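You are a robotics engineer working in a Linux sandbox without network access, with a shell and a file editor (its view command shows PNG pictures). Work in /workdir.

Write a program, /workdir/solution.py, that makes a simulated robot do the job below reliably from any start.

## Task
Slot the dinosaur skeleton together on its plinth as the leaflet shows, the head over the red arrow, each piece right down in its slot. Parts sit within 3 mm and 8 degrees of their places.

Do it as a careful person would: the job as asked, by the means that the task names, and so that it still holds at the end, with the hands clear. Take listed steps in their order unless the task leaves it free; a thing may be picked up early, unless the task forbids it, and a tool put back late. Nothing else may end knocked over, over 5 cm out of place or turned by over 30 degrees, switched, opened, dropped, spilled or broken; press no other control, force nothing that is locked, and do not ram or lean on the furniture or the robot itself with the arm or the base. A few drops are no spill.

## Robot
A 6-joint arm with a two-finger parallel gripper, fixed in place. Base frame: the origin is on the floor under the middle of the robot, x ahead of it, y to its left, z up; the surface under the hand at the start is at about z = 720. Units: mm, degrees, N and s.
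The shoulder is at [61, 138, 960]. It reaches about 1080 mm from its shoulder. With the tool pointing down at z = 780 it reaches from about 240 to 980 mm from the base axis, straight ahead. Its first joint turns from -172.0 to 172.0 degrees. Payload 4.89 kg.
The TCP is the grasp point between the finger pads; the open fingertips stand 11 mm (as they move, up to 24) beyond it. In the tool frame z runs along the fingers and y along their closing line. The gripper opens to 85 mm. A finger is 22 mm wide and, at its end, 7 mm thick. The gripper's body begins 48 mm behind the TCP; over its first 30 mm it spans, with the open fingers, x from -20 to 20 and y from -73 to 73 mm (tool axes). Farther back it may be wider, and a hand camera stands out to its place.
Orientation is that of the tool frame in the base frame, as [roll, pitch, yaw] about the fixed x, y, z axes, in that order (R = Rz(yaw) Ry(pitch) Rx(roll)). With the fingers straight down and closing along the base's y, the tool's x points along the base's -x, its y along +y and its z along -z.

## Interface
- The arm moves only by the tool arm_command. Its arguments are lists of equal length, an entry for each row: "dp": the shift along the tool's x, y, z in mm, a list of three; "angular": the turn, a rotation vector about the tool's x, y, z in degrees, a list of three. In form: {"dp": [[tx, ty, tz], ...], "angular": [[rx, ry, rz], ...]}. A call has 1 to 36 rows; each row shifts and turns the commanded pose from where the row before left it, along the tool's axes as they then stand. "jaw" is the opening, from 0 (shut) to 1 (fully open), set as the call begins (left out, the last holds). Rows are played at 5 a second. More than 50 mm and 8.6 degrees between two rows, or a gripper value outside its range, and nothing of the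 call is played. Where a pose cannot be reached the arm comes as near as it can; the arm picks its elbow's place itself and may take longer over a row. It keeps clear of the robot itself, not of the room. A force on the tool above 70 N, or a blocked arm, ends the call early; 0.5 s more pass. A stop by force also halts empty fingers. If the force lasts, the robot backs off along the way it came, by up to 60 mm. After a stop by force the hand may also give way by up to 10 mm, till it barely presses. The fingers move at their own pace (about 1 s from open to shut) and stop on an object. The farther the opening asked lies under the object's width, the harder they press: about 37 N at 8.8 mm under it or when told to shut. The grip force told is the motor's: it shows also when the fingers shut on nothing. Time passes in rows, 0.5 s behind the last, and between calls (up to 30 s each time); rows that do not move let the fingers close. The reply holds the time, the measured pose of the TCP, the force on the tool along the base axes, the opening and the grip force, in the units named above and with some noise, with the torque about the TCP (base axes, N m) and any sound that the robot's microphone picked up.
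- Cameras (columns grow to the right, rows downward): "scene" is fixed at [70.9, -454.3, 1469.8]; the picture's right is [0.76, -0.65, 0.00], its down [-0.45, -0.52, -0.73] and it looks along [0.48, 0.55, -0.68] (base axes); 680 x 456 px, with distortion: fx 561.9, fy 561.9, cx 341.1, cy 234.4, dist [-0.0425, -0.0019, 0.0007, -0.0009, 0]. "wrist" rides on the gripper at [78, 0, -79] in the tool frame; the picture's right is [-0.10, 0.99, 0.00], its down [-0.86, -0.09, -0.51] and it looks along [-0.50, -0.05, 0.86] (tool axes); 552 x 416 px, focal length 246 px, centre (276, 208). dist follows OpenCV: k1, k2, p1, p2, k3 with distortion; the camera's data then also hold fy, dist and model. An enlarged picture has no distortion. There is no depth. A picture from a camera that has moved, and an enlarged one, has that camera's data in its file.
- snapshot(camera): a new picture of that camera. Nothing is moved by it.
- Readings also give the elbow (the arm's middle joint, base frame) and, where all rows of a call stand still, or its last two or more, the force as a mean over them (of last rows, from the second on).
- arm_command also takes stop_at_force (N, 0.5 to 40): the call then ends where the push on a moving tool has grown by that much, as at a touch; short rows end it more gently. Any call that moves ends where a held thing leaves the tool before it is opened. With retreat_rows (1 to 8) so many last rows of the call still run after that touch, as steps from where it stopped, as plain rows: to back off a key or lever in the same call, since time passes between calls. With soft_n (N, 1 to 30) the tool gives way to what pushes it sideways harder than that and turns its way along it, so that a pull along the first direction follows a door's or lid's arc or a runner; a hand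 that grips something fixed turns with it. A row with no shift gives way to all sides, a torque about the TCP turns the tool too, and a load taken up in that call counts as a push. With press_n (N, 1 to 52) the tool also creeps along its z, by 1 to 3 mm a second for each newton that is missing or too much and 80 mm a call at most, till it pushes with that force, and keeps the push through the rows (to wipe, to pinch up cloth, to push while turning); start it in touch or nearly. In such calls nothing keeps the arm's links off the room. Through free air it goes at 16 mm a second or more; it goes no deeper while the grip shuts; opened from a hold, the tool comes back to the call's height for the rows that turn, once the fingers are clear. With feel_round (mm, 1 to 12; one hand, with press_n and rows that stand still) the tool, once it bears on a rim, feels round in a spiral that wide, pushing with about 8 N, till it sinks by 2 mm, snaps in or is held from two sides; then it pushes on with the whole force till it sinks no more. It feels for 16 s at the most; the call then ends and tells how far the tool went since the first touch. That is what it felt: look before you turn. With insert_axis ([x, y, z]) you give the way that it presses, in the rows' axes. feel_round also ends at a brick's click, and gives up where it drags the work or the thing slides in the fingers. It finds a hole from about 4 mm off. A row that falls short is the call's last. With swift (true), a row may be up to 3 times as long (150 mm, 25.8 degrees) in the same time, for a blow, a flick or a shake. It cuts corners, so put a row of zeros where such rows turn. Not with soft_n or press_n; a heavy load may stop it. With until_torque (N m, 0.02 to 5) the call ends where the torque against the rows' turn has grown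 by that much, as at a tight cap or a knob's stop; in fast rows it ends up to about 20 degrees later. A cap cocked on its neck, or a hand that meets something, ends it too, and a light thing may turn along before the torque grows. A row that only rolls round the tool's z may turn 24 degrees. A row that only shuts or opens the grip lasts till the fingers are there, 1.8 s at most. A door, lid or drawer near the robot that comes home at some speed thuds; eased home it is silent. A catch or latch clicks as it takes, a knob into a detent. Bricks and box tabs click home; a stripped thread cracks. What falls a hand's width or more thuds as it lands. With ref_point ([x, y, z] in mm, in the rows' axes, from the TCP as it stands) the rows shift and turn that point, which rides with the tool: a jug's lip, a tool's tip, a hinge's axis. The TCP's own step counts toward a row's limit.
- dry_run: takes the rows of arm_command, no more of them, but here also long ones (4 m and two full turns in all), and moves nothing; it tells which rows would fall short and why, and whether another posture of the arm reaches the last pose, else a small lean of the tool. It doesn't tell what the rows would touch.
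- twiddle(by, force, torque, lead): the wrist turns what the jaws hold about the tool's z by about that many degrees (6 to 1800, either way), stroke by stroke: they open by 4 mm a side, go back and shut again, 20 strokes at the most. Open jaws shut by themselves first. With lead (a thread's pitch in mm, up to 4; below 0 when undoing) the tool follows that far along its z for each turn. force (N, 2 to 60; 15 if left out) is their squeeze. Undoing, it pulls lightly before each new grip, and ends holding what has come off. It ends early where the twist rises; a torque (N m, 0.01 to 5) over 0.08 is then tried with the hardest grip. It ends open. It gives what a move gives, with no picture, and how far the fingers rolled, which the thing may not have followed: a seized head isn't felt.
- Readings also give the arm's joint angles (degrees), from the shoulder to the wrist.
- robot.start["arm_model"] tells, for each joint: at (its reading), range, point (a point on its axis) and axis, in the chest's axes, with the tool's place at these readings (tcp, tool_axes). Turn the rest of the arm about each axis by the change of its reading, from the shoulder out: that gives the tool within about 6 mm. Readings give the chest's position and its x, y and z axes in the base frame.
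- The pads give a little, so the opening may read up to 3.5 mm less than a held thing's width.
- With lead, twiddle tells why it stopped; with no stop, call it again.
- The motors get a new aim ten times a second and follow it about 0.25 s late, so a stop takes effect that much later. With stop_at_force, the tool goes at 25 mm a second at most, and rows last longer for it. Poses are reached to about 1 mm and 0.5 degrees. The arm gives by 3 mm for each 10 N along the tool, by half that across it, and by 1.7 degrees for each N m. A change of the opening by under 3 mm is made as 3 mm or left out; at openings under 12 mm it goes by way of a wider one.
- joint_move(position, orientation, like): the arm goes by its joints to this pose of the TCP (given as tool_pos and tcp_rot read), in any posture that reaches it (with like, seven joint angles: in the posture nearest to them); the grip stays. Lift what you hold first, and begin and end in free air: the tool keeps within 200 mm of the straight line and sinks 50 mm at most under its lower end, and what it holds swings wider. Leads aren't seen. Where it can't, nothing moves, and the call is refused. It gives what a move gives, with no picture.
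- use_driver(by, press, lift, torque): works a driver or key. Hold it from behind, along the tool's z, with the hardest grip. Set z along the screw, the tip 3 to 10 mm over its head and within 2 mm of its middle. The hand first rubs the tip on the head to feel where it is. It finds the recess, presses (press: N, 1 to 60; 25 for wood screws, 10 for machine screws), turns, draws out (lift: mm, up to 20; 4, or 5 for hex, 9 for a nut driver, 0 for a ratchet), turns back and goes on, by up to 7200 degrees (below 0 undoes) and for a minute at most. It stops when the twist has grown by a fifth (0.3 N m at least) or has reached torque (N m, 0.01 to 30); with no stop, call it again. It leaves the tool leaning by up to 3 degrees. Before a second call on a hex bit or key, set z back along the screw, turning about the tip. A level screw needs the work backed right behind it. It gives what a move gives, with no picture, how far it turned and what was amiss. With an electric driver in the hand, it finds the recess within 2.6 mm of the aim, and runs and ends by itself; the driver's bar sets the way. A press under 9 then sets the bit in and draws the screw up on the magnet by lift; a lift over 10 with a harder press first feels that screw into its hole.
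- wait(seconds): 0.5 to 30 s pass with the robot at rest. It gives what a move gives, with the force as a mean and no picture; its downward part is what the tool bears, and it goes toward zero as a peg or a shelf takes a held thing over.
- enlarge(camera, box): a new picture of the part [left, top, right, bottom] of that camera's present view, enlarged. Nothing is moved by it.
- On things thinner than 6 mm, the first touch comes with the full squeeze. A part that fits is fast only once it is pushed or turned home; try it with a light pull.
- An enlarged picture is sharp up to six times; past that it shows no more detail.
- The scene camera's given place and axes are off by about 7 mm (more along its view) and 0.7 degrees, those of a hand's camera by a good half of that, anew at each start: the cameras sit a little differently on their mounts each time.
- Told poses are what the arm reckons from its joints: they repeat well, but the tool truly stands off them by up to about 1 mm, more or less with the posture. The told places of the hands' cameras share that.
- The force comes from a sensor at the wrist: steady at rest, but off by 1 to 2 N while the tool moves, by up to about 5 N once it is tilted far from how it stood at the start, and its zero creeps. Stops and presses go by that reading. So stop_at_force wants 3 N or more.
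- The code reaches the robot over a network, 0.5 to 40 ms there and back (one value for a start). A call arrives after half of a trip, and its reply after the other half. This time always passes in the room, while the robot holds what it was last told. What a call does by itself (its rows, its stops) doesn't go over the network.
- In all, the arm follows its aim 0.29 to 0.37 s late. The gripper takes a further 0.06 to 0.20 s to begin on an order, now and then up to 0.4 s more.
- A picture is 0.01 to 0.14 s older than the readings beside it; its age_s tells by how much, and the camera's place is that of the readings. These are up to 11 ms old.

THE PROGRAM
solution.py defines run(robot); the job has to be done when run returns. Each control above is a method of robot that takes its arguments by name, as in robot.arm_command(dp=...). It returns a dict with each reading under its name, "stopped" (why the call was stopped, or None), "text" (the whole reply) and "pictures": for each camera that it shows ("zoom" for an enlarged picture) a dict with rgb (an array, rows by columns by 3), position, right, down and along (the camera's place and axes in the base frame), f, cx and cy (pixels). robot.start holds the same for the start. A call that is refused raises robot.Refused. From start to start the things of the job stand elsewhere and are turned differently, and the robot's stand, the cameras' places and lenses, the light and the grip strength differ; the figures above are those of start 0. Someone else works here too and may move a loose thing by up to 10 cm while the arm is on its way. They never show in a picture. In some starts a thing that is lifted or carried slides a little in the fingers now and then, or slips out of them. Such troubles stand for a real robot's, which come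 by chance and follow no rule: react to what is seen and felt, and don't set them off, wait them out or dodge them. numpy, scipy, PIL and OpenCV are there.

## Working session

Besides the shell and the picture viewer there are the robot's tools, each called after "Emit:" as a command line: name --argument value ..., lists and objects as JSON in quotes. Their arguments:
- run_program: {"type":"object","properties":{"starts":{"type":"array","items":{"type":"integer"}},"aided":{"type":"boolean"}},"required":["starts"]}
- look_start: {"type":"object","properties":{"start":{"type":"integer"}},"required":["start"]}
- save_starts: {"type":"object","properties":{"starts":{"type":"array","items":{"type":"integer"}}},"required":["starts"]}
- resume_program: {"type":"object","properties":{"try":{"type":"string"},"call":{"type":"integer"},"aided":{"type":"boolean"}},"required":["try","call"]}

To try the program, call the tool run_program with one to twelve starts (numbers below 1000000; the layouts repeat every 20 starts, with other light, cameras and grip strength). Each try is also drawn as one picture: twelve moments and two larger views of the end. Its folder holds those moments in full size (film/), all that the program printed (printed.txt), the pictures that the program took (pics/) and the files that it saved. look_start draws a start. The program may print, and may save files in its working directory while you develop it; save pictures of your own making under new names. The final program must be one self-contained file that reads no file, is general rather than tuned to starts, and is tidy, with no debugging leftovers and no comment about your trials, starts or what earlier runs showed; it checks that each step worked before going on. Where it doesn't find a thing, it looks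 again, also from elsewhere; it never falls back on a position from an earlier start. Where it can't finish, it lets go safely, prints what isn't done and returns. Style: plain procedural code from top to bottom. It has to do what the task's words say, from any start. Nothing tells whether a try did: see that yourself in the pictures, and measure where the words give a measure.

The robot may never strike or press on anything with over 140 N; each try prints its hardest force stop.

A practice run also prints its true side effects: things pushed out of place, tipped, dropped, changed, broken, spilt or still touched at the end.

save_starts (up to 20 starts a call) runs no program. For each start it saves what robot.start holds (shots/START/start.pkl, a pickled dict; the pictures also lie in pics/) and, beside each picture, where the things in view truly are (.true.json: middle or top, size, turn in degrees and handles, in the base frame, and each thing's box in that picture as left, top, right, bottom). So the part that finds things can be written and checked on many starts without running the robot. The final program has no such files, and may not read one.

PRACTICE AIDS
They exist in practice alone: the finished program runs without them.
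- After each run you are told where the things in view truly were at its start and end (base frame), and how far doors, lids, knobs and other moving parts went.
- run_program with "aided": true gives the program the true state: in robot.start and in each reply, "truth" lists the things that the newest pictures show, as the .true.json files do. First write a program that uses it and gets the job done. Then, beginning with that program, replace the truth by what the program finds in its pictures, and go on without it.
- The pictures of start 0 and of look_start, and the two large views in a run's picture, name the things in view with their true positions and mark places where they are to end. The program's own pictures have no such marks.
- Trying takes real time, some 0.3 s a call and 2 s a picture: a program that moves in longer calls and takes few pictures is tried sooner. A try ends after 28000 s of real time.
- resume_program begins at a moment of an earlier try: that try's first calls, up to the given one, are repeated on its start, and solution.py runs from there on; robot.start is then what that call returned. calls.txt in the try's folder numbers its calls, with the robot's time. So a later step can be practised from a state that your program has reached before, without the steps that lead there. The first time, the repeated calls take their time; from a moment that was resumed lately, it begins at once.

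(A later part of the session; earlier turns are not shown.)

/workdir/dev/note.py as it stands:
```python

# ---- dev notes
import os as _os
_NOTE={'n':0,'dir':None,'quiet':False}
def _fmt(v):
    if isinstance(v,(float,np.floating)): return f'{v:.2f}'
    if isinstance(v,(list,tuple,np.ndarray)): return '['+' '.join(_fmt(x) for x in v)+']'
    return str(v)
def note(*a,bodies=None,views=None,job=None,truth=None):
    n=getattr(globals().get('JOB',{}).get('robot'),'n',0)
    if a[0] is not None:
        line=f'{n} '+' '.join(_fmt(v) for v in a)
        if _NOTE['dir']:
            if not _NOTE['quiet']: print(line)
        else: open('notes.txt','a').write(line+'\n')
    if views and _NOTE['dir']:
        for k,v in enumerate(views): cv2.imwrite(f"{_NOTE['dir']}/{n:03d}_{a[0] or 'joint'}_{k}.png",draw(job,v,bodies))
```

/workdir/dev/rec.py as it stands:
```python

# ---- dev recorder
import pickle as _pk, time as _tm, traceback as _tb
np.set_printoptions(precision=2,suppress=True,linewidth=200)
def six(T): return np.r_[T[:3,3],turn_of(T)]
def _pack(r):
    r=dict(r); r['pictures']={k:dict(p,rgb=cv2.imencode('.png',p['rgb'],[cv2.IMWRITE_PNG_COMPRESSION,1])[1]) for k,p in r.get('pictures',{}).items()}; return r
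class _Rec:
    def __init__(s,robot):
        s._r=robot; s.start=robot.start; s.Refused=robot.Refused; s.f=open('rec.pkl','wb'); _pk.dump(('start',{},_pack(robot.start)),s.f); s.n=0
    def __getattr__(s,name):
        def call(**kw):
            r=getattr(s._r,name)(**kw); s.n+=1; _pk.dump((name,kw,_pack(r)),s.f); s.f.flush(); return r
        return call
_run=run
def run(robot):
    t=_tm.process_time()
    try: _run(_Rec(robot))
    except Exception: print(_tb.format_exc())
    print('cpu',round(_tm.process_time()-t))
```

View /workdir/tmp/m.png

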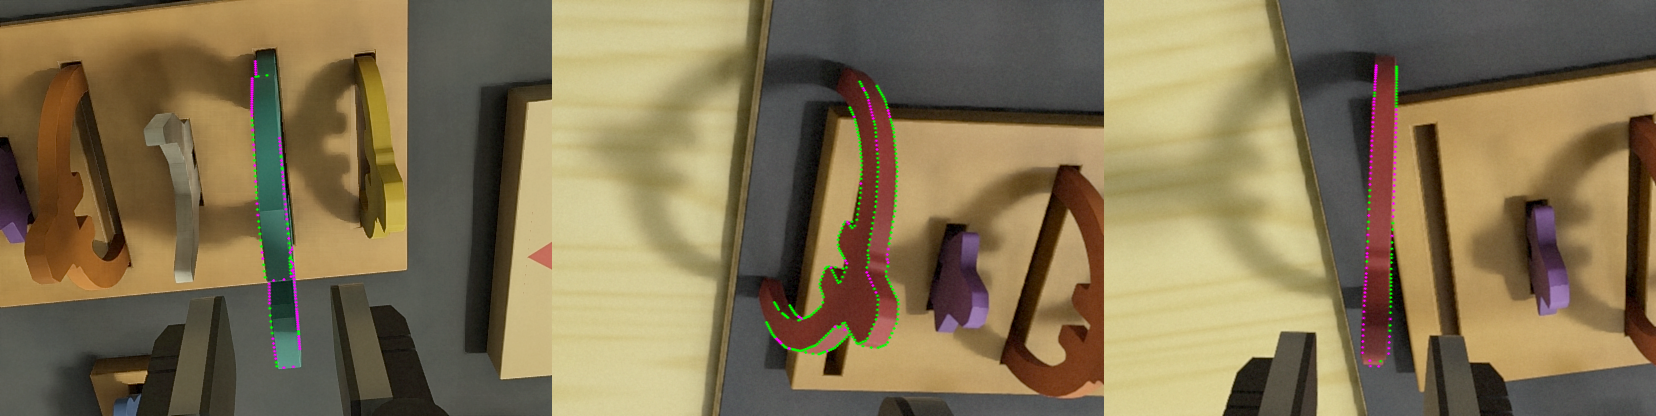

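```bash
cd /workdir && cat dev/build.sh && cat src/00* 2>/dev/null; ls src dev; wc -l src/*; cat src/20_geom.py src/30_vision.py
```

```text
#!/bin/bash
cd /workdir
if [ "$1" = final ]; then cat src/*.py | grep -v '#D$' > solution.py
else cat src/*.py dev/note.py "$@" dev/rec.py > solution.py; fi
python3 -m py_compile solution.py
"""Slots the dinosaur skeleton together on its plinth.

Every part of the kit is a flat plate of known outline, so each is found and measured by fitting its
edges in the pictures. The plinth gives the kit's size and calibrates both cameras. Poses are 4 x 4
matrices in the base frame; units are mm, degrees and N.
"""
import cv2
import numpy as np
from scipy.spatial.transform import Rotation

dev:
base0.py
bb.npy
bb0.py
bb1.npy
build.sh
cal0.npy
halves.pkl
lib.py
mkmodels.py
note.py
outl.pkl
outl.py
outl2.py
plinth0.py
prof.py
rec.py
replay.py
state.py
survey0.py
t1.py
t2.py
t3.py
t4.py
t5.py
t6.py
t7.py
tr.py
vis0.py
x0.py
x1.py

src:
00_head.py
10_models.py
20_geom.py
30_vision.py
40_robot.py
50_calib.py
60_find.py
70_pick.py
80_place.py
90_run.py
   10 src/00_head.py
   47 src/10_models.py
  195 src/20_geom.py
  225 src/30_vision.py
   99 src/40_robot.py
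  131 src/50_calib.py
  179 src/60_find.py
   76 src/70_pick.py
  188 src/80_place.py
   22 src/90_run.py
 1172 total
THICKNESS = 5.97
PLINTH_SIZE = (260.0, 120.3, 19.4)
PLINTH_SLOTS = ((77.0, 6.4, 71.9), (-77.0, 6.4, 89.2))  # place along the plinth, width, length
ARROW = ((95.7, -19.1), (124.4, 0.0), (95.7, 19.1))
PLINTH_SLOT_DEPTH = 13.2
LEGS, LEG_PLACE = ("foreleg", "hind leg"), 77.0
JOINT_DEPTH = 27.0  # how far two slotted plates slide into one another, at most
# The leaflet's order, with each piece's place along the skeleton.
STEPS = (("foreleg", 77.0), ("hind leg", -77.0), ("backbone", 0.0), ("large rib", -10.3),
         ("large rib", 10.7), ("medium rib", -31.8), ("medium rib", 31.8), ("small rib", -52.9),
         ("small rib", 53.0), ("tail bone", -104.0), ("tail bone", -129.2), ("tail bone", -154.2),
         ("frill", 109.8), ("horns", 136.7))
# Where the fingertips may take each kind of piece, in its outline's axes.
GRIPS = {"foreleg": [(0, 80)], "hind leg": [(0, 80)], "backbone": [(15, 7)],
         "large rib": [(0, 76.5)], "medium rib": [(0, 66)], "small rib": [(0, 55)],
         "tail bone": [(0, 28.5)], "frill": [(0, 44)], "horns": [(14, 30), (-14, 30)]}
PLINTH_TOP_GUESS = 746.0
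RACK_HEIGHT = 17.0
SKELETON_HEIGHT = 160.0
COLOURS = {  # hue from, hue to, saturation from, saturation to
    "foreleg": (130, 195, 0.25, 1), "hind leg": (62, 128, 0.3, 1), "backbone": (22, 55, 0.2, 0.8),
    "large rib": (-20, 20, 0.5, 1), "medium rib": (10, 35, 0.6, 1), "small rib": (31, 60, 0.6, 1),
    "tail bone": (250, 340, 0.25, 1), "frill": (195, 245, 0.25, 1), "horns": (10, 80, 0.04, 0.5),
}
# The grid over the board on which loose pieces are looked for, in the work frame.
GRID_CORNER, GRID_CELL, GRID_SIZE = (-210, -480, 0), 3.0, (150, 321, 40)

X, Y, Z = np.eye(3)


# ---------------------------------------------------------------- poses

def pose(axes=np.eye(3), origin=(0, 0, 0)):
    matrix = np.eye(4)
    matrix[:3, :3], matrix[:3, 3] = axes, origin
    return matrix


def shift(*vector):
    return pose(origin=vector)


def turn(vector):
    return pose(Rotation.from_rotvec(vector, degrees=True).as_matrix())


def inverse(matrix):
    return pose(matrix[:3, :3].T, -matrix[:3, :3].T @ matrix[:3, 3])


def apply(matrix, points):
    return np.asarray(points) @ matrix[:3, :3].T + matrix[:3, 3]


def turn_of(matrix):
    return Rotation.from_matrix(matrix[:3, :3]).as_rotvec(degrees=True)


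def nudged(matrix, change, pivot=np.zeros(3)):
    """The pose shifted by change[:3] and turned by change[3:] about a pivot, in its own axes."""
    return matrix @ shift(*(pivot + change[:3])) @ turn(change[3:]) @ shift(*-pivot)


def unit(vectors):
    return vectors / np.maximum(np.linalg.norm(vectors, axis=-1, keepdims=True), 1e-9)


def heading(vector):
    return np.degrees(np.arctan2(vector[1], vector[0]))


def wrapped(angle):
    return (angle + 180) % 360 - 180


def pointing_down(position, yaw):
    """A tool pose with the fingers down; the hand camera then looks toward the heading yaw."""
    return shift(*position) @ turn(yaw * Z) @ pose(np.diag([-1.0, 1.0, -1.0]))


# ---------------------------------------------------------------- shapes

def parse_outline(text):
    return np.array([pair.split(",") for pair in text.split()], float)


def rectangle(middle_x, length, width):
    return np.array([(-1, -1), (1, -1), (1, 1), (-1, 1)]) * (length / 2, width / 2) + (middle_x, 0)


def inside(shape, points):
    """Which of the points (x, y) lie within a plate's outline."""
    a, b = shape["sides"]
    x, y = points[:, :1], points[:, 1:2]
    spans = (a[:, 1] > y) != (b[:, 1] > y)
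    cut = a[:, 0] + (y - a[:, 1]) * (b[:, 0] - a[:, 0]) / (b[:, 1] - a[:, 1] + 1e-12)
    return (spans & (x < cut)).sum(1) % 2 == 1


def crossings(kind, x):
    """The heights at which a piece's outline crosses the vertical at x."""
    a, b = KIT[kind]["sides"]
    spans = (a[:, 0] > x) != (b[:, 0] > x)
    a, b = a[spans], b[spans]
    return a[:, 1] + (x - a[:, 0]) * (b[:, 1] - a[:, 1]) / (b[:, 0] - a[:, 0])


def make_shape(loops, thickness, marks=(), spacing=1.5, bevel=0.14):
    """A plate between z = -thickness / 2 and +thickness / 2, with sample points on its edges.

    The first loop runs anticlockwise and holes clockwise; marks are printed on the +z face. An edge
    sample is a point, its tangent and the normals of the two faces that meet there.
    """
    half, edges = thickness / 2, []
    for number, loop in enumerate([*loops, *marks]):
        corners = np.c_[loop, np.zeros(len(loop))]
        sides = np.roll(corners, -1, 0) - corners
        normals = np.cross(unit(sides), Z)
        for corner, side, normal, before in zip(corners, sides, normals, np.roll(normals, 1, 0)):
            count = round(np.linalg.norm(side) / spacing)
            for point in corner + np.outer((np.arange(count) + 0.5) / max(count, 1), side):
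                if number >= len(loops):
                    edges.append((point + half * Z, unit(side), Z, Z))
                else:
                    edges += [(point + half * face - bevel * (face + normal), unit(side), face,
                               normal) for face in (Z, -Z)]
            if number < len(loops) and np.cross(before, normal)[2] > 0:
                edges += [(corner + z * half * Z, Z, before, normal) for z in (-0.4, 0.4)]
    shape = {"half": half, "edges": np.array(edges), "outline": loops[0],
             "sides": (np.vstack(loops), np.vstack([np.roll(loop, -1, 0) for loop in loops])),
             "low": loops[0].min(0), "high": loops[0].max(0)}
    points = np.random.default_rng(0).uniform(shape["low"], shape["high"], (1500, 2))
    deep = np.all([inside(shape, points + 1.5 * way[:2]) for way in (X, -X, Y, -Y)], 0)
    shape["face"] = np.c_[points, np.zeros(len(points))][deep][:150]
    return shape


def make_kit():
    kit = {"backbone": make_shape([parse_outline(BACKBONE_OUTLINE)], THICKNESS, spacing=2.0)}
    for kind, text in HALF_OUTLINES.items():
        right = parse_outline(text)
        kit[kind] = make_shape([np.vstack([right, right[::-1] * (-1, 1)])], THICKNESS)
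    slots = [rectangle(*slot)[::-1] for slot in PLINTH_SLOTS]
    kit["plinth"] = make_shape([rectangle(0, *PLINTH_SIZE[:2]), *slots], PLINTH_SIZE[2],
                               [np.array(ARROW)], spacing=3.0, bevel=0)
    return kit


KIT = make_kit()


def hidden_by(shape, placing, points, eye):
    """Which points a plate hides from the eye; placing maps the plate's axes to the base frame."""
    back = np.linalg.inv(placing)
    start = apply(back, points)
    ray = apply(back, eye) - start + 1e-9
    bounds = np.array([[*shape["low"] - 1, -shape["half"]], [*shape["high"] + 1, shape["half"]]])
    cuts = (bounds[:, None] - start) / ray
    near, far = np.maximum(cuts.min(0).max(1), 0), np.minimum(cuts.max(0).min(1), 1)
    hidden = near < far
    if hidden.any():
        first = (start + ray * near[:, None])[hidden, :2]
        run = (ray * (far - near)[:, None])[hidden, None, :2]
        a, b = shape["sides"]
        side, gap = b - a, a - first[:, None]
        cross = run[..., 0] * side[:, 1] - run[..., 1] * side[:, 0] + 1e-12
        on_run = (gap[..., 0] * side[:, 1] - gap[..., 1] * side[:, 0]) / cross
        on_side = (gap[..., 0] * run[..., 1] - gap[..., 1] * run[..., 0]) / cross
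        crossed = (abs(on_run - 0.5) < 0.5) & (abs(on_side - 0.5) < 0.5)
        hidden[hidden] = crossed.any(1) | inside(shape, first)
    return hidden


def fingertip_reach(opening):
    """How far the fingertips stand beyond the TCP: they swing on links as the jaws open."""
    return np.sqrt(57.2 ** 2 - (opening / 2 - 5.5) ** 2) - 33.0


def hand_plates(tool, opening, margin):
    """The gripper as a few plates, each with its placing."""
    side = opening / 2 - 0.3 * margin
    tip = fingertip_reach(opening) + margin
    pad, finger = side + 7 + 1.3 * margin, side + 13.5 + 1.3 * margin
    parts = [([(side, tip), (side, tip - 39), (pad, tip - 39), (pad, tip)], 22),
             ([(pad, tip - 6), (pad, tip - 45), (finger, tip - 45), (finger, tip - 8)], 16),
             ([(side, tip - 38), (3, -95), (21, -95), (finger + 1, tip - 38)], 39),
             ([(finger, tip - 38), (30, -90), (side + 62, -70), (side + 31, tip - 46)], 27),
             ([(0, -48), (0, -300), (45, -300), (45, -80), (22, -48)], 42),
             ([(0, -90), (0, -300), (45, -300), (45, -90)], 90)]
    return [({"half": width / 2 + margin, "low": np.min(loop, 0), "high": np.max(loop, 0),
              "sides": (np.array(loop), np.roll(loop, -1, 0))},
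             tool @ pose(np.c_[way * Y, Z, way * X]))
            for loop, width in parts for way in (1, -1)]


# ---------------------------------------------------------------- pictures

def told_pose(picture):
    u, _, v = np.linalg.svd(np.array([picture[axis] for axis in ("right", "down", "along")]).T)
    return pose(u @ v, picture["position"])


def make_view(picture, mount, tool, opening):
    """A picture with what is needed to measure in it; mount corrects its camera's told pose."""
    rgb = np.asarray(picture["rgb"], np.float32)
    tone = cv2.GaussianBlur(60 * np.log(rgb + 45), (0, 0), 0.8)
    noise = np.median(np.linalg.norm(tone[:, 2:] - tone[:, :-2], axis=2)) / 2
    return {"rgb": rgb, "tone": tone, "noise": max(noise, 0.15), "told": told_pose(picture),
            "mount": mount, "f": picture["f"], "tool": tool,
            "centre": np.array([picture["cx"], picture["cy"]]) - 0.5,
            "hand": hand_plates(tool, opening, 1.5)}


def camera_pose(view):
    return view["told"] @ view["mount"]["pose"]


def project(view, points):
    """Pixels and depths of points in the base frame."""
    seen = apply(inverse(camera_pose(view)), points)
    depth = np.maximum(seen[..., 2], 1.0)
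    return seen[..., :2] / depth[..., None] * view["f"] + view["centre"], depth


def in_picture(view, pixels, margin=3):
    rows, columns = view["rgb"].shape[:2]
    return ((pixels >= margin) & (pixels < (columns - 1 - margin, rows - 1 - margin))).all(-1)


def read_pixels(image, pixels):
    pixels = pixels.astype(np.float32)
    return cv2.remap(image, pixels[..., 0], pixels[..., 1], cv2.INTER_LINEAR,
                     borderMode=cv2.BORDER_REPLICATE)


def look_up(image, pixels, *layer):
    """The values at the nearest pixels; the border's stand for all that lie outside."""
    columns = np.clip(pixels[..., 0] + 0.5, 0, image.shape[1] - 1).astype(int)
    rows = np.clip(pixels[..., 1] + 0.5, 0, image.shape[0] - 1).astype(int)
    return image[(rows, columns, *layer)]


def direction_bin(x, y):
    return np.round(np.arctan2(y, x) * 12 / np.pi).astype(int) % 12


def edge_distances(view):
    """For twelve directions of an edge's normal, each pixel's distance to such an edge."""
    if "distances" not in view:
        dx, dy = (cv2.Sobel(view["tone"], cv2.CV_32F, *way) / 8 for way in ((1, 0), (0, 1)))
        xx, yy, xy = (dx * dx).sum(2), (dy * dy).sum(2), (dx * dy).sum(2)
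        angle = np.arctan2(2 * xy, xx - yy) / 2
        strength = 20 * np.sqrt(np.hypot(xx - yy, 2 * xy)) / view["noise"]
        gx, gy = strength * np.cos(angle), strength * np.sin(angle)
        edges = cv2.Canny(gx.astype(np.int16), gy.astype(np.int16), 55, 90, L2gradient=True) > 0
        bins = direction_bin(gx, gy)
        layers = [~(edges & ((bins - k + 1) % 12 <= 2)) for k in range(12)]
        distances = np.dstack([cv2.distanceTransform(layer.astype(np.uint8), cv2.DIST_L2, 3)
                               for layer in layers])
        distances[[0, -1]] = distances[:, [0, -1]] = 200
        view["distances"] = np.minimum(distances, 200).astype(np.float16)
    return view["distances"]


# ---------------------------------------------------------------- fitting plates to pictures

def placing_of(job, body, view):
    """Maps a body's nominal outline to the base frame. A held body's pose is in the tool frame."""
    place = view["tool"] @ body["pose"] if body.get("held") else body["pose"]
    return place @ np.diag([job["scale"]] * 3 + [1])


def unhidden(job, body, view, points):
    """Which points of a body lie in the picture, clear of the hand and of all known bodies."""
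    eye = camera_pose(view)[:3, 3]
    clear = in_picture(view, project(view, points)[0])
    if not body.get("held"):
        clear &= points[:, 2] > body.get("hidden below", -np.inf)
    bodies = [body] + [other for other in job["bodies"]
                       if other is not body and not other["kind"] == body["kind"] == "plinth"]
    plates = [(KIT[other["kind"]], placing_of(job, other, view)) for other in bodies]
    for shape, placing in plates + view["hand"]:
        clear[clear] = ~hidden_by(shape, placing, points[clear], eye)
    return clear


def visible_edges(job, body, view):
    """A body's edge samples that show in a view: points, pixels, normals, depths, silhouette."""
    placing = placing_of(job, body, view)
    points, tangents, first, second = KIT[body["kind"]]["edges"].transpose(1, 0, 2)
    to_eye = unit(apply(np.linalg.inv(placing), camera_pose(view)[:3, 3]) - points)
    facing = np.c_[(to_eye * first).sum(1), (to_eye * second).sum(1)]
    silhouette = facing[:, 0] * facing[:, 1] < 0
    pixels, depth = project(view, apply(placing, points))
    along = project(view, apply(placing, points + tangents))[0] - pixels
    per_mm = view["f"] / depth
    narrowest = facing.min(1) * 2 * KIT[body["kind"]]["half"] * per_mm
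    keep = silhouette | ((narrowest > 3) & (tangents[:, 2] == 0))
    keep &= np.linalg.norm(along, axis=1) > 0.3 * per_mm
    if body["kind"] == "plinth":
        keep &= first[:, 2] > 0
    keep[keep] = unhidden(job, body, view, apply(placing, points + 0.25 * (first + second))[keep])
    normals = unit(along[:, ::-1] * (1, -1))
    return points[keep], pixels[keep], normals[keep], depth[keep], silhouette[keep]


def match_edges(job, body, view, reach):
    """Pairs each visible edge sample with the likeliest edge within reach pixels of it."""
    points, pixels, normals, _, silhouette = visible_edges(job, body, view)
    offsets, found = np.zeros(len(points)), np.zeros(len(points), bool)
    if len(points):
        steps = np.arange(-reach - 1, reach + 1.01, 0.5)
        line = pixels[:, None] + normals[:, None] * steps[:, None]
        along = (normals[:, ::-1] * (1, -1))[:, None]
        profile = sum(read_pixels(view["tone"], line + k * along) for k in (-1.5, 0, 1.5)) / 3
        slope = np.linalg.norm(profile[:, 2:] - profile[:, :-2], axis=2)
        left, middle, right = slope[:, :-2], slope[:, 1:-1], slope[:, 2:]
        peaks = (middle > left) & (middle >= right) & (middle > 2.2 * view["noise"])
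        merit = peaks * np.sqrt(middle) * np.exp(-(steps[2:-2] / reach) ** 2)
        best = np.arange(len(points)), merit.argmax(1)
        bend = np.minimum((left - 2 * middle + right)[best], -1e-6)
        offsets, found = steps[2:-2][best[1]] + 0.25 * (left - right)[best] / bend, peaks[best]
    return {"body": body, "view": view, "points": points[found], "normals": normals[found],
            "pixels": (pixels + normals * offsets[:, None])[found],
            "offsets": np.where(found, offsets, np.inf), "silhouette": silhouette}


def free(node, spread, pivot=np.zeros(3)):
    """Frees a body's or a mount's pose for a fit, with the expected error in its own axes."""
    return {"node": node, "start": node["pose"].copy(), "spread": np.array(spread, float),
            "pivot": np.array(pivot, float)}


def solve(job, matches, freedoms, softness=1.0, fit_scale=False):
    """Robust least squares on matched edges; changes the freed poses and, if asked, the scale."""
    size = 6 * len(freedoms) + 1
    prior = np.r_[np.concatenate([f["spread"] for f in freedoms]), 0.05 if fit_scale else 1e-7]
    for _ in range(4):
        normal = np.diag(prior ** -2)
        pull = np.zeros(size)
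        for k, freedom in enumerate(freedoms):
            moved, pivot = inverse(freedom["start"]) @ freedom["node"]["pose"], freedom["pivot"]
            pull[6 * k:6 * k + 6] = -np.r_[apply(moved, pivot) - pivot, turn_of(moved)]
        pull = normal @ pull
        for match in matches:
            body, view, normals = match["body"], match["view"], match["normals"]
            to_camera = inverse(camera_pose(view)) @ placing_of(job, body, view)
            seen = apply(to_camera, match["points"])
            ray, per_mm = seen[:, :2] / seen[:, 2:], view["f"] / seen[:, 2]
            error = ((match["pixels"] - ray * view["f"] - view["centre"]) * normals).sum(1)
            in_camera = np.c_[normals, -(normals * ray).sum(1)] * per_mm[:, None]
            in_body = in_camera @ to_camera[:3, :3] / job["scale"]
            rows = np.zeros((len(error), size))
            rows[:, -1] = (in_body * match["points"]).sum(1)
            for k, freedom in enumerate(freedoms):
                if freedom["node"] is body:
                    arm = match["points"] * job["scale"] - freedom["pivot"]
                    rows[:, 6 * k:6 * k + 6] = np.c_[in_body, np.radians(np.cross(arm, in_body))]
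                elif freedom["node"] is view["mount"]:
                    twist = np.radians(np.cross(seen, in_camera))
                    rows[:, 6 * k:6 * k + 6] = -np.c_[in_camera, twist]
            noise = np.hypot(0.4, 0.1 * per_mm) * softness
            weight = 1 / (noise ** 2 + error ** 2) / 4
            normal += rows.T @ (rows * weight[:, None])
            pull += rows.T @ (weight * error)
        change = np.linalg.solve(normal, pull)
        job["scale"] += change[-1]
        for k, freedom in enumerate(freedoms):
            node = freedom["node"]
            node["pose"] = nudged(node["pose"], change[6 * k:6 * k + 6], freedom["pivot"])
    return np.linalg.inv(normal)


def refine(job, bodies, views, freedoms, reaches=(4, 3, 2, 2), fit_scale=False):
    for reach in reaches:
        matches = [match_edges(job, body, view, reach) for body in bodies for view in views]
        covariance = solve(job, matches, freedoms, reach / 2, fit_scale)
    return covariance


def support(job, body, views):
    """The share of a body's visible edge samples that lie on edges in the pictures."""
    hits = total = 0
    for view in views:
        depth = project(view, placing_of(job, body, view)[:3, 3])[1]
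        match = match_edges(job, body, view, 2)
        weight = np.where(match["silhouette"], 1.0, 0.4)
        hits += weight[abs(match["offsets"]) < np.hypot(0.8, 0.2 * view["f"] / depth)].sum()
        total += weight.sum()
    return hits / (total + 5)


def align(job, body, views, span, pivot=np.zeros(3), count=3000):
    """Moves a body, by up to span in its own axes, to where its edges best meet the pictures'."""
    random, span = np.random.default_rng(0), np.array(span, float)
    samples = []
    for view in views:
        points, _, normals, depth, _ = visible_edges(job, body, view)
        if len(points) > 10:
            some = random.permutation(len(points))[:160]
            samples.append((view, points[some] * job["scale"] - pivot,
                            direction_bin(*normals[some].T), view["f"] / depth.mean()))
    if not samples:
        return
    best = np.zeros((1, 6))
    for share in (1, 0.3, 0.12, 0.05):
        changes = best[random.integers(len(best), size=count)]
        changes = np.vstack([best, changes + share * span * random.uniform(-1, 1, (count, 6))])
        turns = Rotation.from_rotvec(changes[:, 3:], degrees=True).as_matrix()
        cost = 0
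        for view, points, bins, per_mm in samples:
            moved = points @ turns.transpose(0, 2, 1) + (changes[:, :3] + pivot)[:, None]
            pixels = project(view, apply(placing_of(job, body, view), moved / job["scale"]))[0]
            cap = 1.5 + 0.3 * share * span[:3].max() * per_mm
            gaps = look_up(edge_distances(view), pixels, bins).astype(np.float32)
            cost = cost + np.minimum(gaps / cap, 1).sum(1)
        best = changes[np.argsort(cost)[:round(30 * share) + 2]]
    body["pose"] = nudged(body["pose"], best[0], pivot)
```

```bash
cd /workdir && cat src/40_robot.py src/50_calib.py src/60_find.py
```

```text
# ---------------------------------------------------------------- the robot

def tool_pose(job):
    reading = job["reading"]
    axes = Rotation.from_euler("xyz", reading["tcp_rot"], degrees=True).as_matrix()
    return pose(axes, reading["tool_pos"])


def tool_yaw(tool):
    """The heading of a tool pose, whatever its lean."""
    axes = tool[:3, :3] * (-1, 1, -1)
    return np.degrees(np.arctan2(axes[1, 0] - axes[0, 1], axes[0, 0] + axes[1, 1]))


def path_between(start, end, step):
    """Poses from start to end, eased at both ends. The wrist never turns through the back."""
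    yaws = tool_yaw(start), tool_yaw(end)
    first, last = (turn(-yaw * Z) @ pose(tool[:3, :3]) for yaw, tool in zip(yaws, (start, end)))
    lean, run = turn_of(inverse(first) @ last), end[:3, 3] - start[:3, 3]
    angle = abs(yaws[1] - yaws[0]) + np.linalg.norm(lean)
    count = max(int(np.ceil(max(np.linalg.norm(run) / step, angle / 8))), 1)
    paces = [1] * count if count < 2 or step < 10 else [0.4] + [1] * (count - 1) + [0.45, 0.15]
    return [shift(*(start[:3, 3] + share * run)) @ turn((yaws[0] + share * (yaws[1] - yaws[0])) * Z)
            @ first @ turn(share * lean) for share in np.cumsum(paces) / count]


def move(job, *targets, step=40, settle=1, **options):
    """Moves the tool through the target poses; False if a force or a lost load stopped it."""
    poses = [tool_pose(job)]
    for target in targets:
        poses += path_between(poses[-1], target, step)
    poses += poses[-1:] * settle
    rows = [inverse(before) @ after for before, after in zip(poses, poses[1:])]
    for first in range(0, len(rows), 36):
        part = rows[first:first + 36]
        job["reading"] = job["robot"].arm_command(
            dp=[row[:3, 3].tolist() for row in part],
            angular=[turn_of(row).tolist() for row in part], **options)
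        if job["reading"]["stopped"]:
            return False
    return True


def move_by(job, vector, **options):
    return move(job, shift(*vector) @ tool_pose(job), **options)


def clear_height(job):
    """The height of the TCP at which the fingers pass over the finished skeleton."""
    return work_frame(job)[2, 3] + SKELETON_HEIGHT * job["scale"] + 40


def travel(job, target, load=0.0, **options):
    """Goes to a pose up, across and down, with the fingers and their load clear of the skeleton."""
    here = tool_pose(job)
    height = clear_height(job) + load
    if np.linalg.norm((target - here)[:2, 3]) < 3:
        return move(job, target, **options)
    corners = [shift(0, 0, height - end[2, 3]) @ end for end in (here, target)
               if end[2, 3] < height - 1]
    return move(job, *corners, target, **options)


def set_jaws(job, opening):
    move(job, settle=2, jaw=opening / 85)


def look(job, camera, points=None, margin=15, most=6.0):
    """A new view, enlarged on the given points; None if they are not in the camera's field."""
    robot, tool, mount = job["robot"], tool_pose(job), job["mounts"][camera]
    whole = robot.start["pictures"][camera]
    size = np.array(whole["rgb"].shape[1::-1])
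    if points is None:
        picture = dict(robot.snapshot(camera=camera)["pictures"][camera])
        if picture.get("dist") is not None:
            f, cx, cy = picture["f"], picture["cx"], picture["cy"]
            matrix = np.array([[f, 0, cx], [0, f, cy], [0, 0, 1]])
            picture["rgb"] = cv2.undistort(picture["rgb"], matrix, np.array(picture["dist"]))
    else:
        told = tool @ job["hand camera"] if camera == "wrist" else told_pose(whole)
        lens = {"told": told, "mount": mount, "f": whole["f"], "centre": (whole["cx"], whole["cy"])}
        pixels, depth = project(lens, points)
        border = margin * whole["f"] / depth.mean()
        low, high = np.clip([pixels.min(0) - border, pixels.max(0) + border], 0, size)
        if (high - low).min() < 8:
            return None
        span = size * np.clip(((high - low) / size).max(), 1 / most, 0.95)
        corner = np.clip((low + high - span) / 2, 0, size - span)
        box = [int(value) for value in (*corner, *(corner + span))]
        picture = robot.enlarge(camera=camera, box=box)["pictures"]["zoom"]
    return make_view(picture, mount, tool, job["reading"]["opening"])


def corners_of(job, body):
    """The corners of a body's outline in the base frame."""
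    outline = KIT[body["kind"]]["outline"]
    return apply(placing_of(job, body, {"tool": tool_pose(job)}), np.c_[outline, 0 * outline[:, 0]])


# ---------------------------------------------------------------- the plinth and the cameras

def plinth_guesses(view, top):
    """Likely poses of the plinth, from matching its pattern in the view as seen from above."""
    cell, corner = 4.0, np.array([50.0, -850.0])
    columns, rows = np.meshgrid(np.arange(290), np.arange(425))
    ground = np.dstack([corner[0] + cell * columns, corner[1] + cell * rows, 0 * rows + top])
    pixels = project(view, ground)[0]
    red, green, blue = np.log(read_pixels(view["rgb"], pixels) + 20).transpose(2, 0, 1)
    plan = np.dstack([green, 2 * (red - green), 2 * (green - blue)])
    plan[~in_picture(view, pixels)] = plan.mean((0, 1))
    offsets = np.dstack([*np.meshgrid(*[np.arange(-42, 43) * cell] * 2), np.zeros((85, 85))])
    found = []
    for yaw in range(0, 360, 4):
        x, y, _ = apply(turn(-yaw * Z), offsets).transpose(2, 0, 1)
        beyond = np.maximum(abs(x) - PLINTH_SIZE[0] / 2, abs(y) - PLINTH_SIZE[1] / 2)
        pattern = np.where(beyond[..., None] < 0, (0.8, 0.2, 0.7), 0.0)
        for place, width, length in PLINTH_SLOTS:
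            pattern[(abs(x - place) < width * 0.6) & (abs(y) < length / 2)] = (-0.2, 0.2, 0.5)
        pattern[(x > ARROW[0][0]) & (1.5 * abs(y) < ARROW[1][0] - x)] = (0.0, 1.8, 0.3)
        pattern = (pattern - pattern[beyond < 20].mean(0)) * (beyond < 20)[..., None]
        scores = cv2.matchTemplate(plan, pattern.astype(np.float32), cv2.TM_CCOEFF_NORMED)
        _, score, _, at = cv2.minMaxLoc(scores)
        middle = corner + cell * (np.array(at) + 42)
        found.append((score, shift(*middle, top - PLINTH_SIZE[2] / 2) @ turn(yaw * Z)))
    peaks = [found[k] for k in range(len(found))
             if found[k][0] >= max(found[(k + n) % len(found)][0] for n in range(-4, 5))]
    return [guess for _, guess in sorted(peaks, key=lambda peak: -peak[0])[:4]]


def plinth_colour(job, plinth, view, points):
    """The median colour at some points of the plinth's top."""
    points = np.c_[points, np.full(len(points), PLINTH_SIZE[2] / 2)]
    pixels = project(view, apply(placing_of(job, plinth, view), points))[0]
    return np.median(look_up(view["rgb"], pixels), 0)


def fit_plinth(job, guess, view, span):
    """The plinth as one view alone places it, or None if it does not show there."""
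    plinth = {"kind": "plinth", "pose": guess}
    align(job, plinth, [view], [span, span, span, 0, 0, 4], count=5000)
    refine(job, [plinth], [view], [free(plinth, [30, 30, 30, 1, 1, 3])], (8, 6, 4, 3, 2, 2))
    return plinth if support(job, plinth, [view]) > 0.6 else None


def spot_plinth(job, camera, top):
    """Looks for the plinth, with its red arrow, anywhere in a camera's field.

    One view cannot tell size from distance, so the plinth is taken to be at the height top.
    """
    whole = look(job, camera)
    for guess in plinth_guesses(whole, top):
        view = look(job, camera, corners_of(job, {"kind": "plinth", "pose": guess}), margin=50)
        plinth = view and fit_plinth(job, guess, view, 25)
        if plinth:
            arrow = np.mean(ARROW, 0) + 0.3 * (ARROW - np.mean(ARROW, 0))
            here, there = (plinth_colour(job, plinth, view, way * arrow) + 5 for way in (1, -1))
            if here[0] / here[1] > 1.25 * there[0] / there[1]:
                eye, middle = camera_pose(view)[:3, 3], plinth["pose"][:3, 3]
                ratio = (eye[2] - top + PLINTH_SIZE[2] / 2) / (eye[2] - middle[2])
                plinth["pose"][:3, 3] = eye + ratio * (middle - eye)
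                job["scale"] *= ratio
                return plinth
    return None


def find_plinth(job):
    """Finds the plinth with either camera, moving the arm about if it does not show."""
    for bearing in (None, 0, 35, -35, 65, -65):
        if bearing is not None:
            move(job, turn(bearing * Z) @ pointing_down((520, 0, PLINTH_TOP_GUESS + 340), 0))
        for camera in ("scene", "wrist"):
            plinth = spot_plinth(job, camera, PLINTH_TOP_GUESS)
            if plinth:
                return plinth
    return None


def work_frame(job):
    """A frame on the board under the plinth: x across it, away from the robot, and z up."""
    plinth = job["plinth"]["pose"]
    across = plinth[:3, 1] * np.sign(plinth[:2, 1] @ plinth[:2, 3])
    foot = plinth[:3, 3] - job["scale"] * PLINTH_SIZE[2] / 2 * Z
    return shift(*foot) @ turn(heading(across) * Z)


def plinth_matches(job, views, span):
    """The plinth's edges in each view that shows it, wherever the camera's error puts them."""
    plinth = job["plinth"]
    fits = [(fit_plinth(job, plinth["pose"], view, span), view) for view in views if view]
    return [dict(match_edges(job, fit, view, 2), body=plinth) for fit, view in fits if fit]


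def calibrate_hand_camera(job):
    """Finds the hand camera's mounting error, the plinth's pose and the kit's size together."""
    plinth, mount, work = job["plinth"], job["mounts"]["wrist"], work_frame(job)
    stations = [((0, 0, 240), 0, (0, 0)), ((0, 25, 175), 75, (0, 0)), ((0, 0, 190), 20, (20, 0)),
                ((25, 0, 190), 0, (0, 18)), ((-50, 0, 180), 0, (0, -18)),
                ((0, 0, 190), -20, (-20, 0)), ((0, -25, 175), -75, (0, 0)),
                ((0, 0, 150), 0, (0, 0))]
    views = []
    for position, yaw, lean in stations:
        move(job, work @ pointing_down(position, yaw) @ turn([*lean, 0]), settle=2)
        views.append(look(job, "wrist", corners_of(job, plinth), margin=30))
    matches = plinth_matches(job, views, 35)
    if len(matches) < 6:
        return False
    plinth["pose"] = shift(*plinth["pose"][:3, 3]) @ turn(heading(plinth["pose"][:3, 0]) * Z)
    freedoms = [free(plinth, [50, 50, 50, 0.05, 0.05, 10]), free(mount, [8, 8, 8, 1, 1, 1])]
    for softness in (60, 15, 4):
        solve(job, matches, [dict(f, spread=f["spread"] * softness ** 0.5) for f in freedoms],
              softness, fit_scale=True)
    views = [match["view"] for match in matches]
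    refine(job, [plinth], views, freedoms, fit_scale=True)
    return support(job, plinth, views) > 0.75


def calibrate_scene_camera(job, views):
    """Corrects the scene camera's pose so that it sees the plinth where the hand camera does."""
    plinth, mount = job["plinth"], job["mounts"]["scene"]
    matches = plinth_matches(job, views, 35)
    if not matches:
        return False
    freedoms = [free(mount, [10, 10, 15, 1, 1, 1])]
    for softness in (60, 15, 4):
        solve(job, matches, freedoms, softness)
    views = [match["view"] for match in matches]
    refine(job, [plinth], views, freedoms)
    return support(job, plinth, views) > 0.55


# ---------------------------------------------------------------- finding loose pieces

def colour_mask(view, kind):
    """Where a view has the colour of a kind of piece."""
    if "hsv" not in view:
        view["hsv"] = cv2.cvtColor(cv2.GaussianBlur(view["rgb"], (0, 0), 0.8) / 255,
                                   cv2.COLOR_RGB2HSV)
    hue, saturation, _ = view["hsv"].transpose(2, 0, 1)
    hue_from, hue_to, palest, deepest = COLOURS[kind]
    return ((hue - hue_from) % 360 <= hue_to - hue_from) & (palest <= saturation) & (
        saturation <= deepest)


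def colour_share(job, body, views):
    """The share of a body's visible face that has its colour, and the share that is visible."""
    shape, hits, counts = KIT[body["kind"]], 0, []
    for view in views:
        placing = placing_of(job, body, view)
        side = np.sign(apply(np.linalg.inv(placing), camera_pose(view)[:3, 3])[2])
        points = apply(placing, shape["face"] + side * (shape["half"] + 0.1) * Z)
        points = points[unhidden(job, body, view, points)]
        hits += look_up(colour_mask(view, body["kind"]), project(view, points)[0]).sum()
        counts.append(len(points))
    return hits / max(sum(counts), 1), max(counts) / len(shape["face"])


def survey(job):
    """Pictures the whole board and notes, for a grid of points, what the views agree on there."""
    work, views, plinth_views = work_frame(job), [], []
    stations = np.array([-300, -150, 0, 150, 300])
    if apply(inverse(work), tool_pose(job)[:3, 3])[1] > 0:
        stations = -stations
    for along in stations:
        travel(job, work @ pointing_down((-20 if abs(along) == 150 else 20, along, 225), 0),
               settle=2, jaw=1)
        views.append(look(job, "wrist"))
        if abs(along) == 300:
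            far_half = [(x, y, z) for x in (-140, 160) for y in (0, -1.3 * along) for z in (0, 90)]
            views.append(look(job, "scene", apply(work, far_half)))
            plinth_views.append(look(job, "scene", corners_of(job, job["plinth"]), margin=40))
    job["scene usable"] = job.get("scene usable") or calibrate_scene_camera(job, plinth_views)
    views = [view for view in views
             if view and (job["scene usable"] or view["mount"] is job["mounts"]["wrist"])]
    grid = work @ shift(*GRID_CORNER)
    seen, edges = np.full(GRID_SIZE, 0.3, np.float32), np.zeros(GRID_SIZE, np.float32)
    colours = {kind: np.zeros(GRID_SIZE, np.uint8) for kind in COLOURS}
    layer = GRID_CELL * np.indices((*GRID_SIZE[:2], 1)).reshape(3, -1).T
    for view in views:
        distances = edge_distances(view).astype(np.float32).min(2)
        masks = sum(colour_mask(view, kind).astype(int) << n for n, kind in enumerate(COLOURS))
        open_field = clear_of_hand(view)
        for level in range(GRID_SIZE[2]):
            points = apply(grid, layer + level * GRID_CELL * Z).reshape(*GRID_SIZE[:2], 3)
            pixels, depth = project(view, points)
            shows = in_picture(view, pixels) & look_up(open_field, pixels / 8)
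            gap = look_up(distances, pixels) * depth / view["f"]
            bits = look_up(masks, pixels) * shows
            seen[..., level] += shows
            edges[..., level] += shows * np.clip(1.3 - gap / 3.5, 0, 1)
            for n, kind in enumerate(COLOURS):
                colours[kind][..., level] += bits >> n & 1 > 0
    job["survey"] = {"views": views, "grid": grid, "edges": edges / seen, "pieces": {},
                     "colours": {kind: count / seen for kind, count in colours.items()}}


def clear_of_hand(view):
    """A mask, at an eighth of the view's size, of what the gripper leaves free."""
    rows, columns = np.indices(np.array(view["rgb"].shape[:2]) // 8 + 1)
    rays = (8 * np.c_[columns.ravel(), rows.ravel()] - view["centre"]) / view["f"]
    points = apply(camera_pose(view), 3000 * np.c_[rays, np.ones(len(rays))])
    eye = camera_pose(view)[:3, 3]
    hidden = [hidden_by(shape, placing, points, eye) for shape, placing in view["hand"]]
    return ~np.any(hidden, 0).reshape(rows.shape)


def piece_guesses(job, kind, posture, count):
    """The likeliest poses, by the survey, of a piece that rests on the board in this posture."""
    shape, found = KIT[kind], job["survey"]
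    pad = int(230 / GRID_CELL)
    colour, edges = (np.pad(volume, ((pad, pad), (pad, pad), (0, 0))).transpose(2, 0, 1).copy()
                     for volume in (found["colours"][kind], found["edges"]))
    rim = shape["edges"][np.random.default_rng(0).permutation(len(shape["edges"]))[:90]]
    face = shape["face"][:50]
    around = np.vstack([face[:20] + 13 * Z, face[20:40] - 13 * Z, rim[:30, 0] + 7 * rim[:30, 3]])

    def mean_at(volume, placing, points):
        cells = np.round(apply(placing, points * job["scale"]) / GRID_CELL).astype(int)
        cells = cells[(cells[:, 2] >= 0) & (cells[:, 2] < GRID_SIZE[2])]
        return sum(volume[z, pad + x:pad + x + GRID_SIZE[0], pad + y:pad + y + GRID_SIZE[1]]
                   for x, y, z in cells) / len(cells)

    symmetric = kind != "backbone" and posture[2, 1] > 0.9
    yaws = np.arange(0, 180 if symmetric else 360, 1.0 if kind == "backbone" else 6.0)
    guesses = []
    for yaw in yaws:
        placing = turn(yaw * Z) @ posture
        scores = (mean_at(edges, placing, rim[:, 0]) + 0.7 * mean_at(colour, placing, face)
                  - 0.5 * mean_at(colour, placing, around))
        peaks = np.argwhere(scores >= cv2.dilate(scores, np.ones((7, 7))))
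        for x, y in peaks[np.argsort(-scores[tuple(peaks.T)])[:count]]:
            place = found["grid"] @ shift(x * GRID_CELL, y * GRID_CELL, 0)
            guesses.append((scores[x, y], place @ placing))
    distinct = []
    for _, guess in sorted(guesses, key=lambda entry: -entry[0]):
        if len(distinct) < count and all(distance(kind, guess, other) > 14 for other in distinct):
            distinct.append(guess)
    return distinct


def distance(kind, first, second):
    """How far apart two poses put a piece's outline, at most; its symmetry is allowed for."""
    outline = np.c_[KIT[kind]["outline"], 0 * KIT[kind]["outline"][:, 0]]
    ways = [1] if kind in ("backbone", "plinth") else [1, -1]
    return min(np.linalg.norm(apply(first, outline) - apply(second, outline * (way, 1, 1)),
                              axis=1).max() for way in ways)


def standing(job, kind):
    """The posture of a piece that stands on its edge, on the board or in a rack."""
    return shift(0, 0, 2 - KIT[kind]["low"][1] * job["scale"]) @ turn(90 * X)


def fit_loose(job, piece, views, span):
    """Fits a piece on the board near its last pose, and says how well it shows there (0 to 1)."""
    long = piece["kind"] == "backbone"
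    piece["hidden below"] = work_frame(job)[2, 3] + (0 if long else RACK_HEIGHT * job["scale"])
    align(job, piece, views, [span, 2.5, span, 0, 1.5 if long else 8, 0])
    refine(job, [piece], views, [free(piece, [5, 2, 5, 1, 5, 0.7])])
    return support(job, piece, views) * min(0.5 + colour_share(job, piece, views)[0], 1)


def loose_pieces(job, kind):
    """What the survey shows that may be a loose piece of this kind, the clearest first."""
    found = [{"kind": kind, "pose": guess}
             for guess in piece_guesses(job, kind, standing(job, kind), 6)]
    for piece in found:
        piece["merit"] = fit_loose(job, piece, job["survey"]["views"], 7)
    distinct = []
    for piece in sorted(found, key=lambda piece: -piece["merit"]):
        if all(distance(kind, piece["pose"], other["pose"]) > 20 for other in distinct):
            distinct.append(piece)
    return distinct


def grip_yaw(job, place):
    """The tool's heading that closes the jaws on the faces of an upright plate."""
    ahead = heading(work_frame(job)[:3, 0])
    return ahead + wrapped(2 * (heading(place[:3, 2]) + 90 - ahead)) / 2


def inspect(job, piece):
    """Measures a loose piece from both sides; False if it is not there."""
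    middle, normal = corners_of(job, piece).mean(0), piece["pose"][:3, 2] * (1, 1, 0)
    middle[2] = clear_height(job)
    if normal @ (tool_pose(job)[:3, 3] - middle) < 0:
        normal = -normal
    yaw = heading(work_frame(job)[:3, 0])
    piece["views"] = []
    for way in (1, -1):
        travel(job, pointing_down(middle + 85 * way * normal, yaw) @ shift(30, 0, 0), settle=2,
               jaw=1)
        piece["views"].append(look(job, "wrist", corners_of(job, piece), margin=20))
    merit = fit_loose(job, piece, piece["views"], 8)
    note("inspect", piece["kind"], piece["merit"], merit, six(piece["pose"]), bodies=[piece], views=piece["views"], job=job)  #D
    return merit > 0.6


def find_piece(job, kind):
    """A loose piece of this kind, measured from close by; the board is surveyed anew if need be."""
    for least in (0.62, 0.45):
        candidates = job["survey"]["pieces"]
        if kind not in candidates:
            candidates[kind] = loose_pieces(job, kind)
        while candidates[kind] and candidates[kind][0]["merit"] > least:
            piece = candidates[kind].pop(0)
            if inspect(job, piece):
                return piece
        survey(job)
    return None
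```

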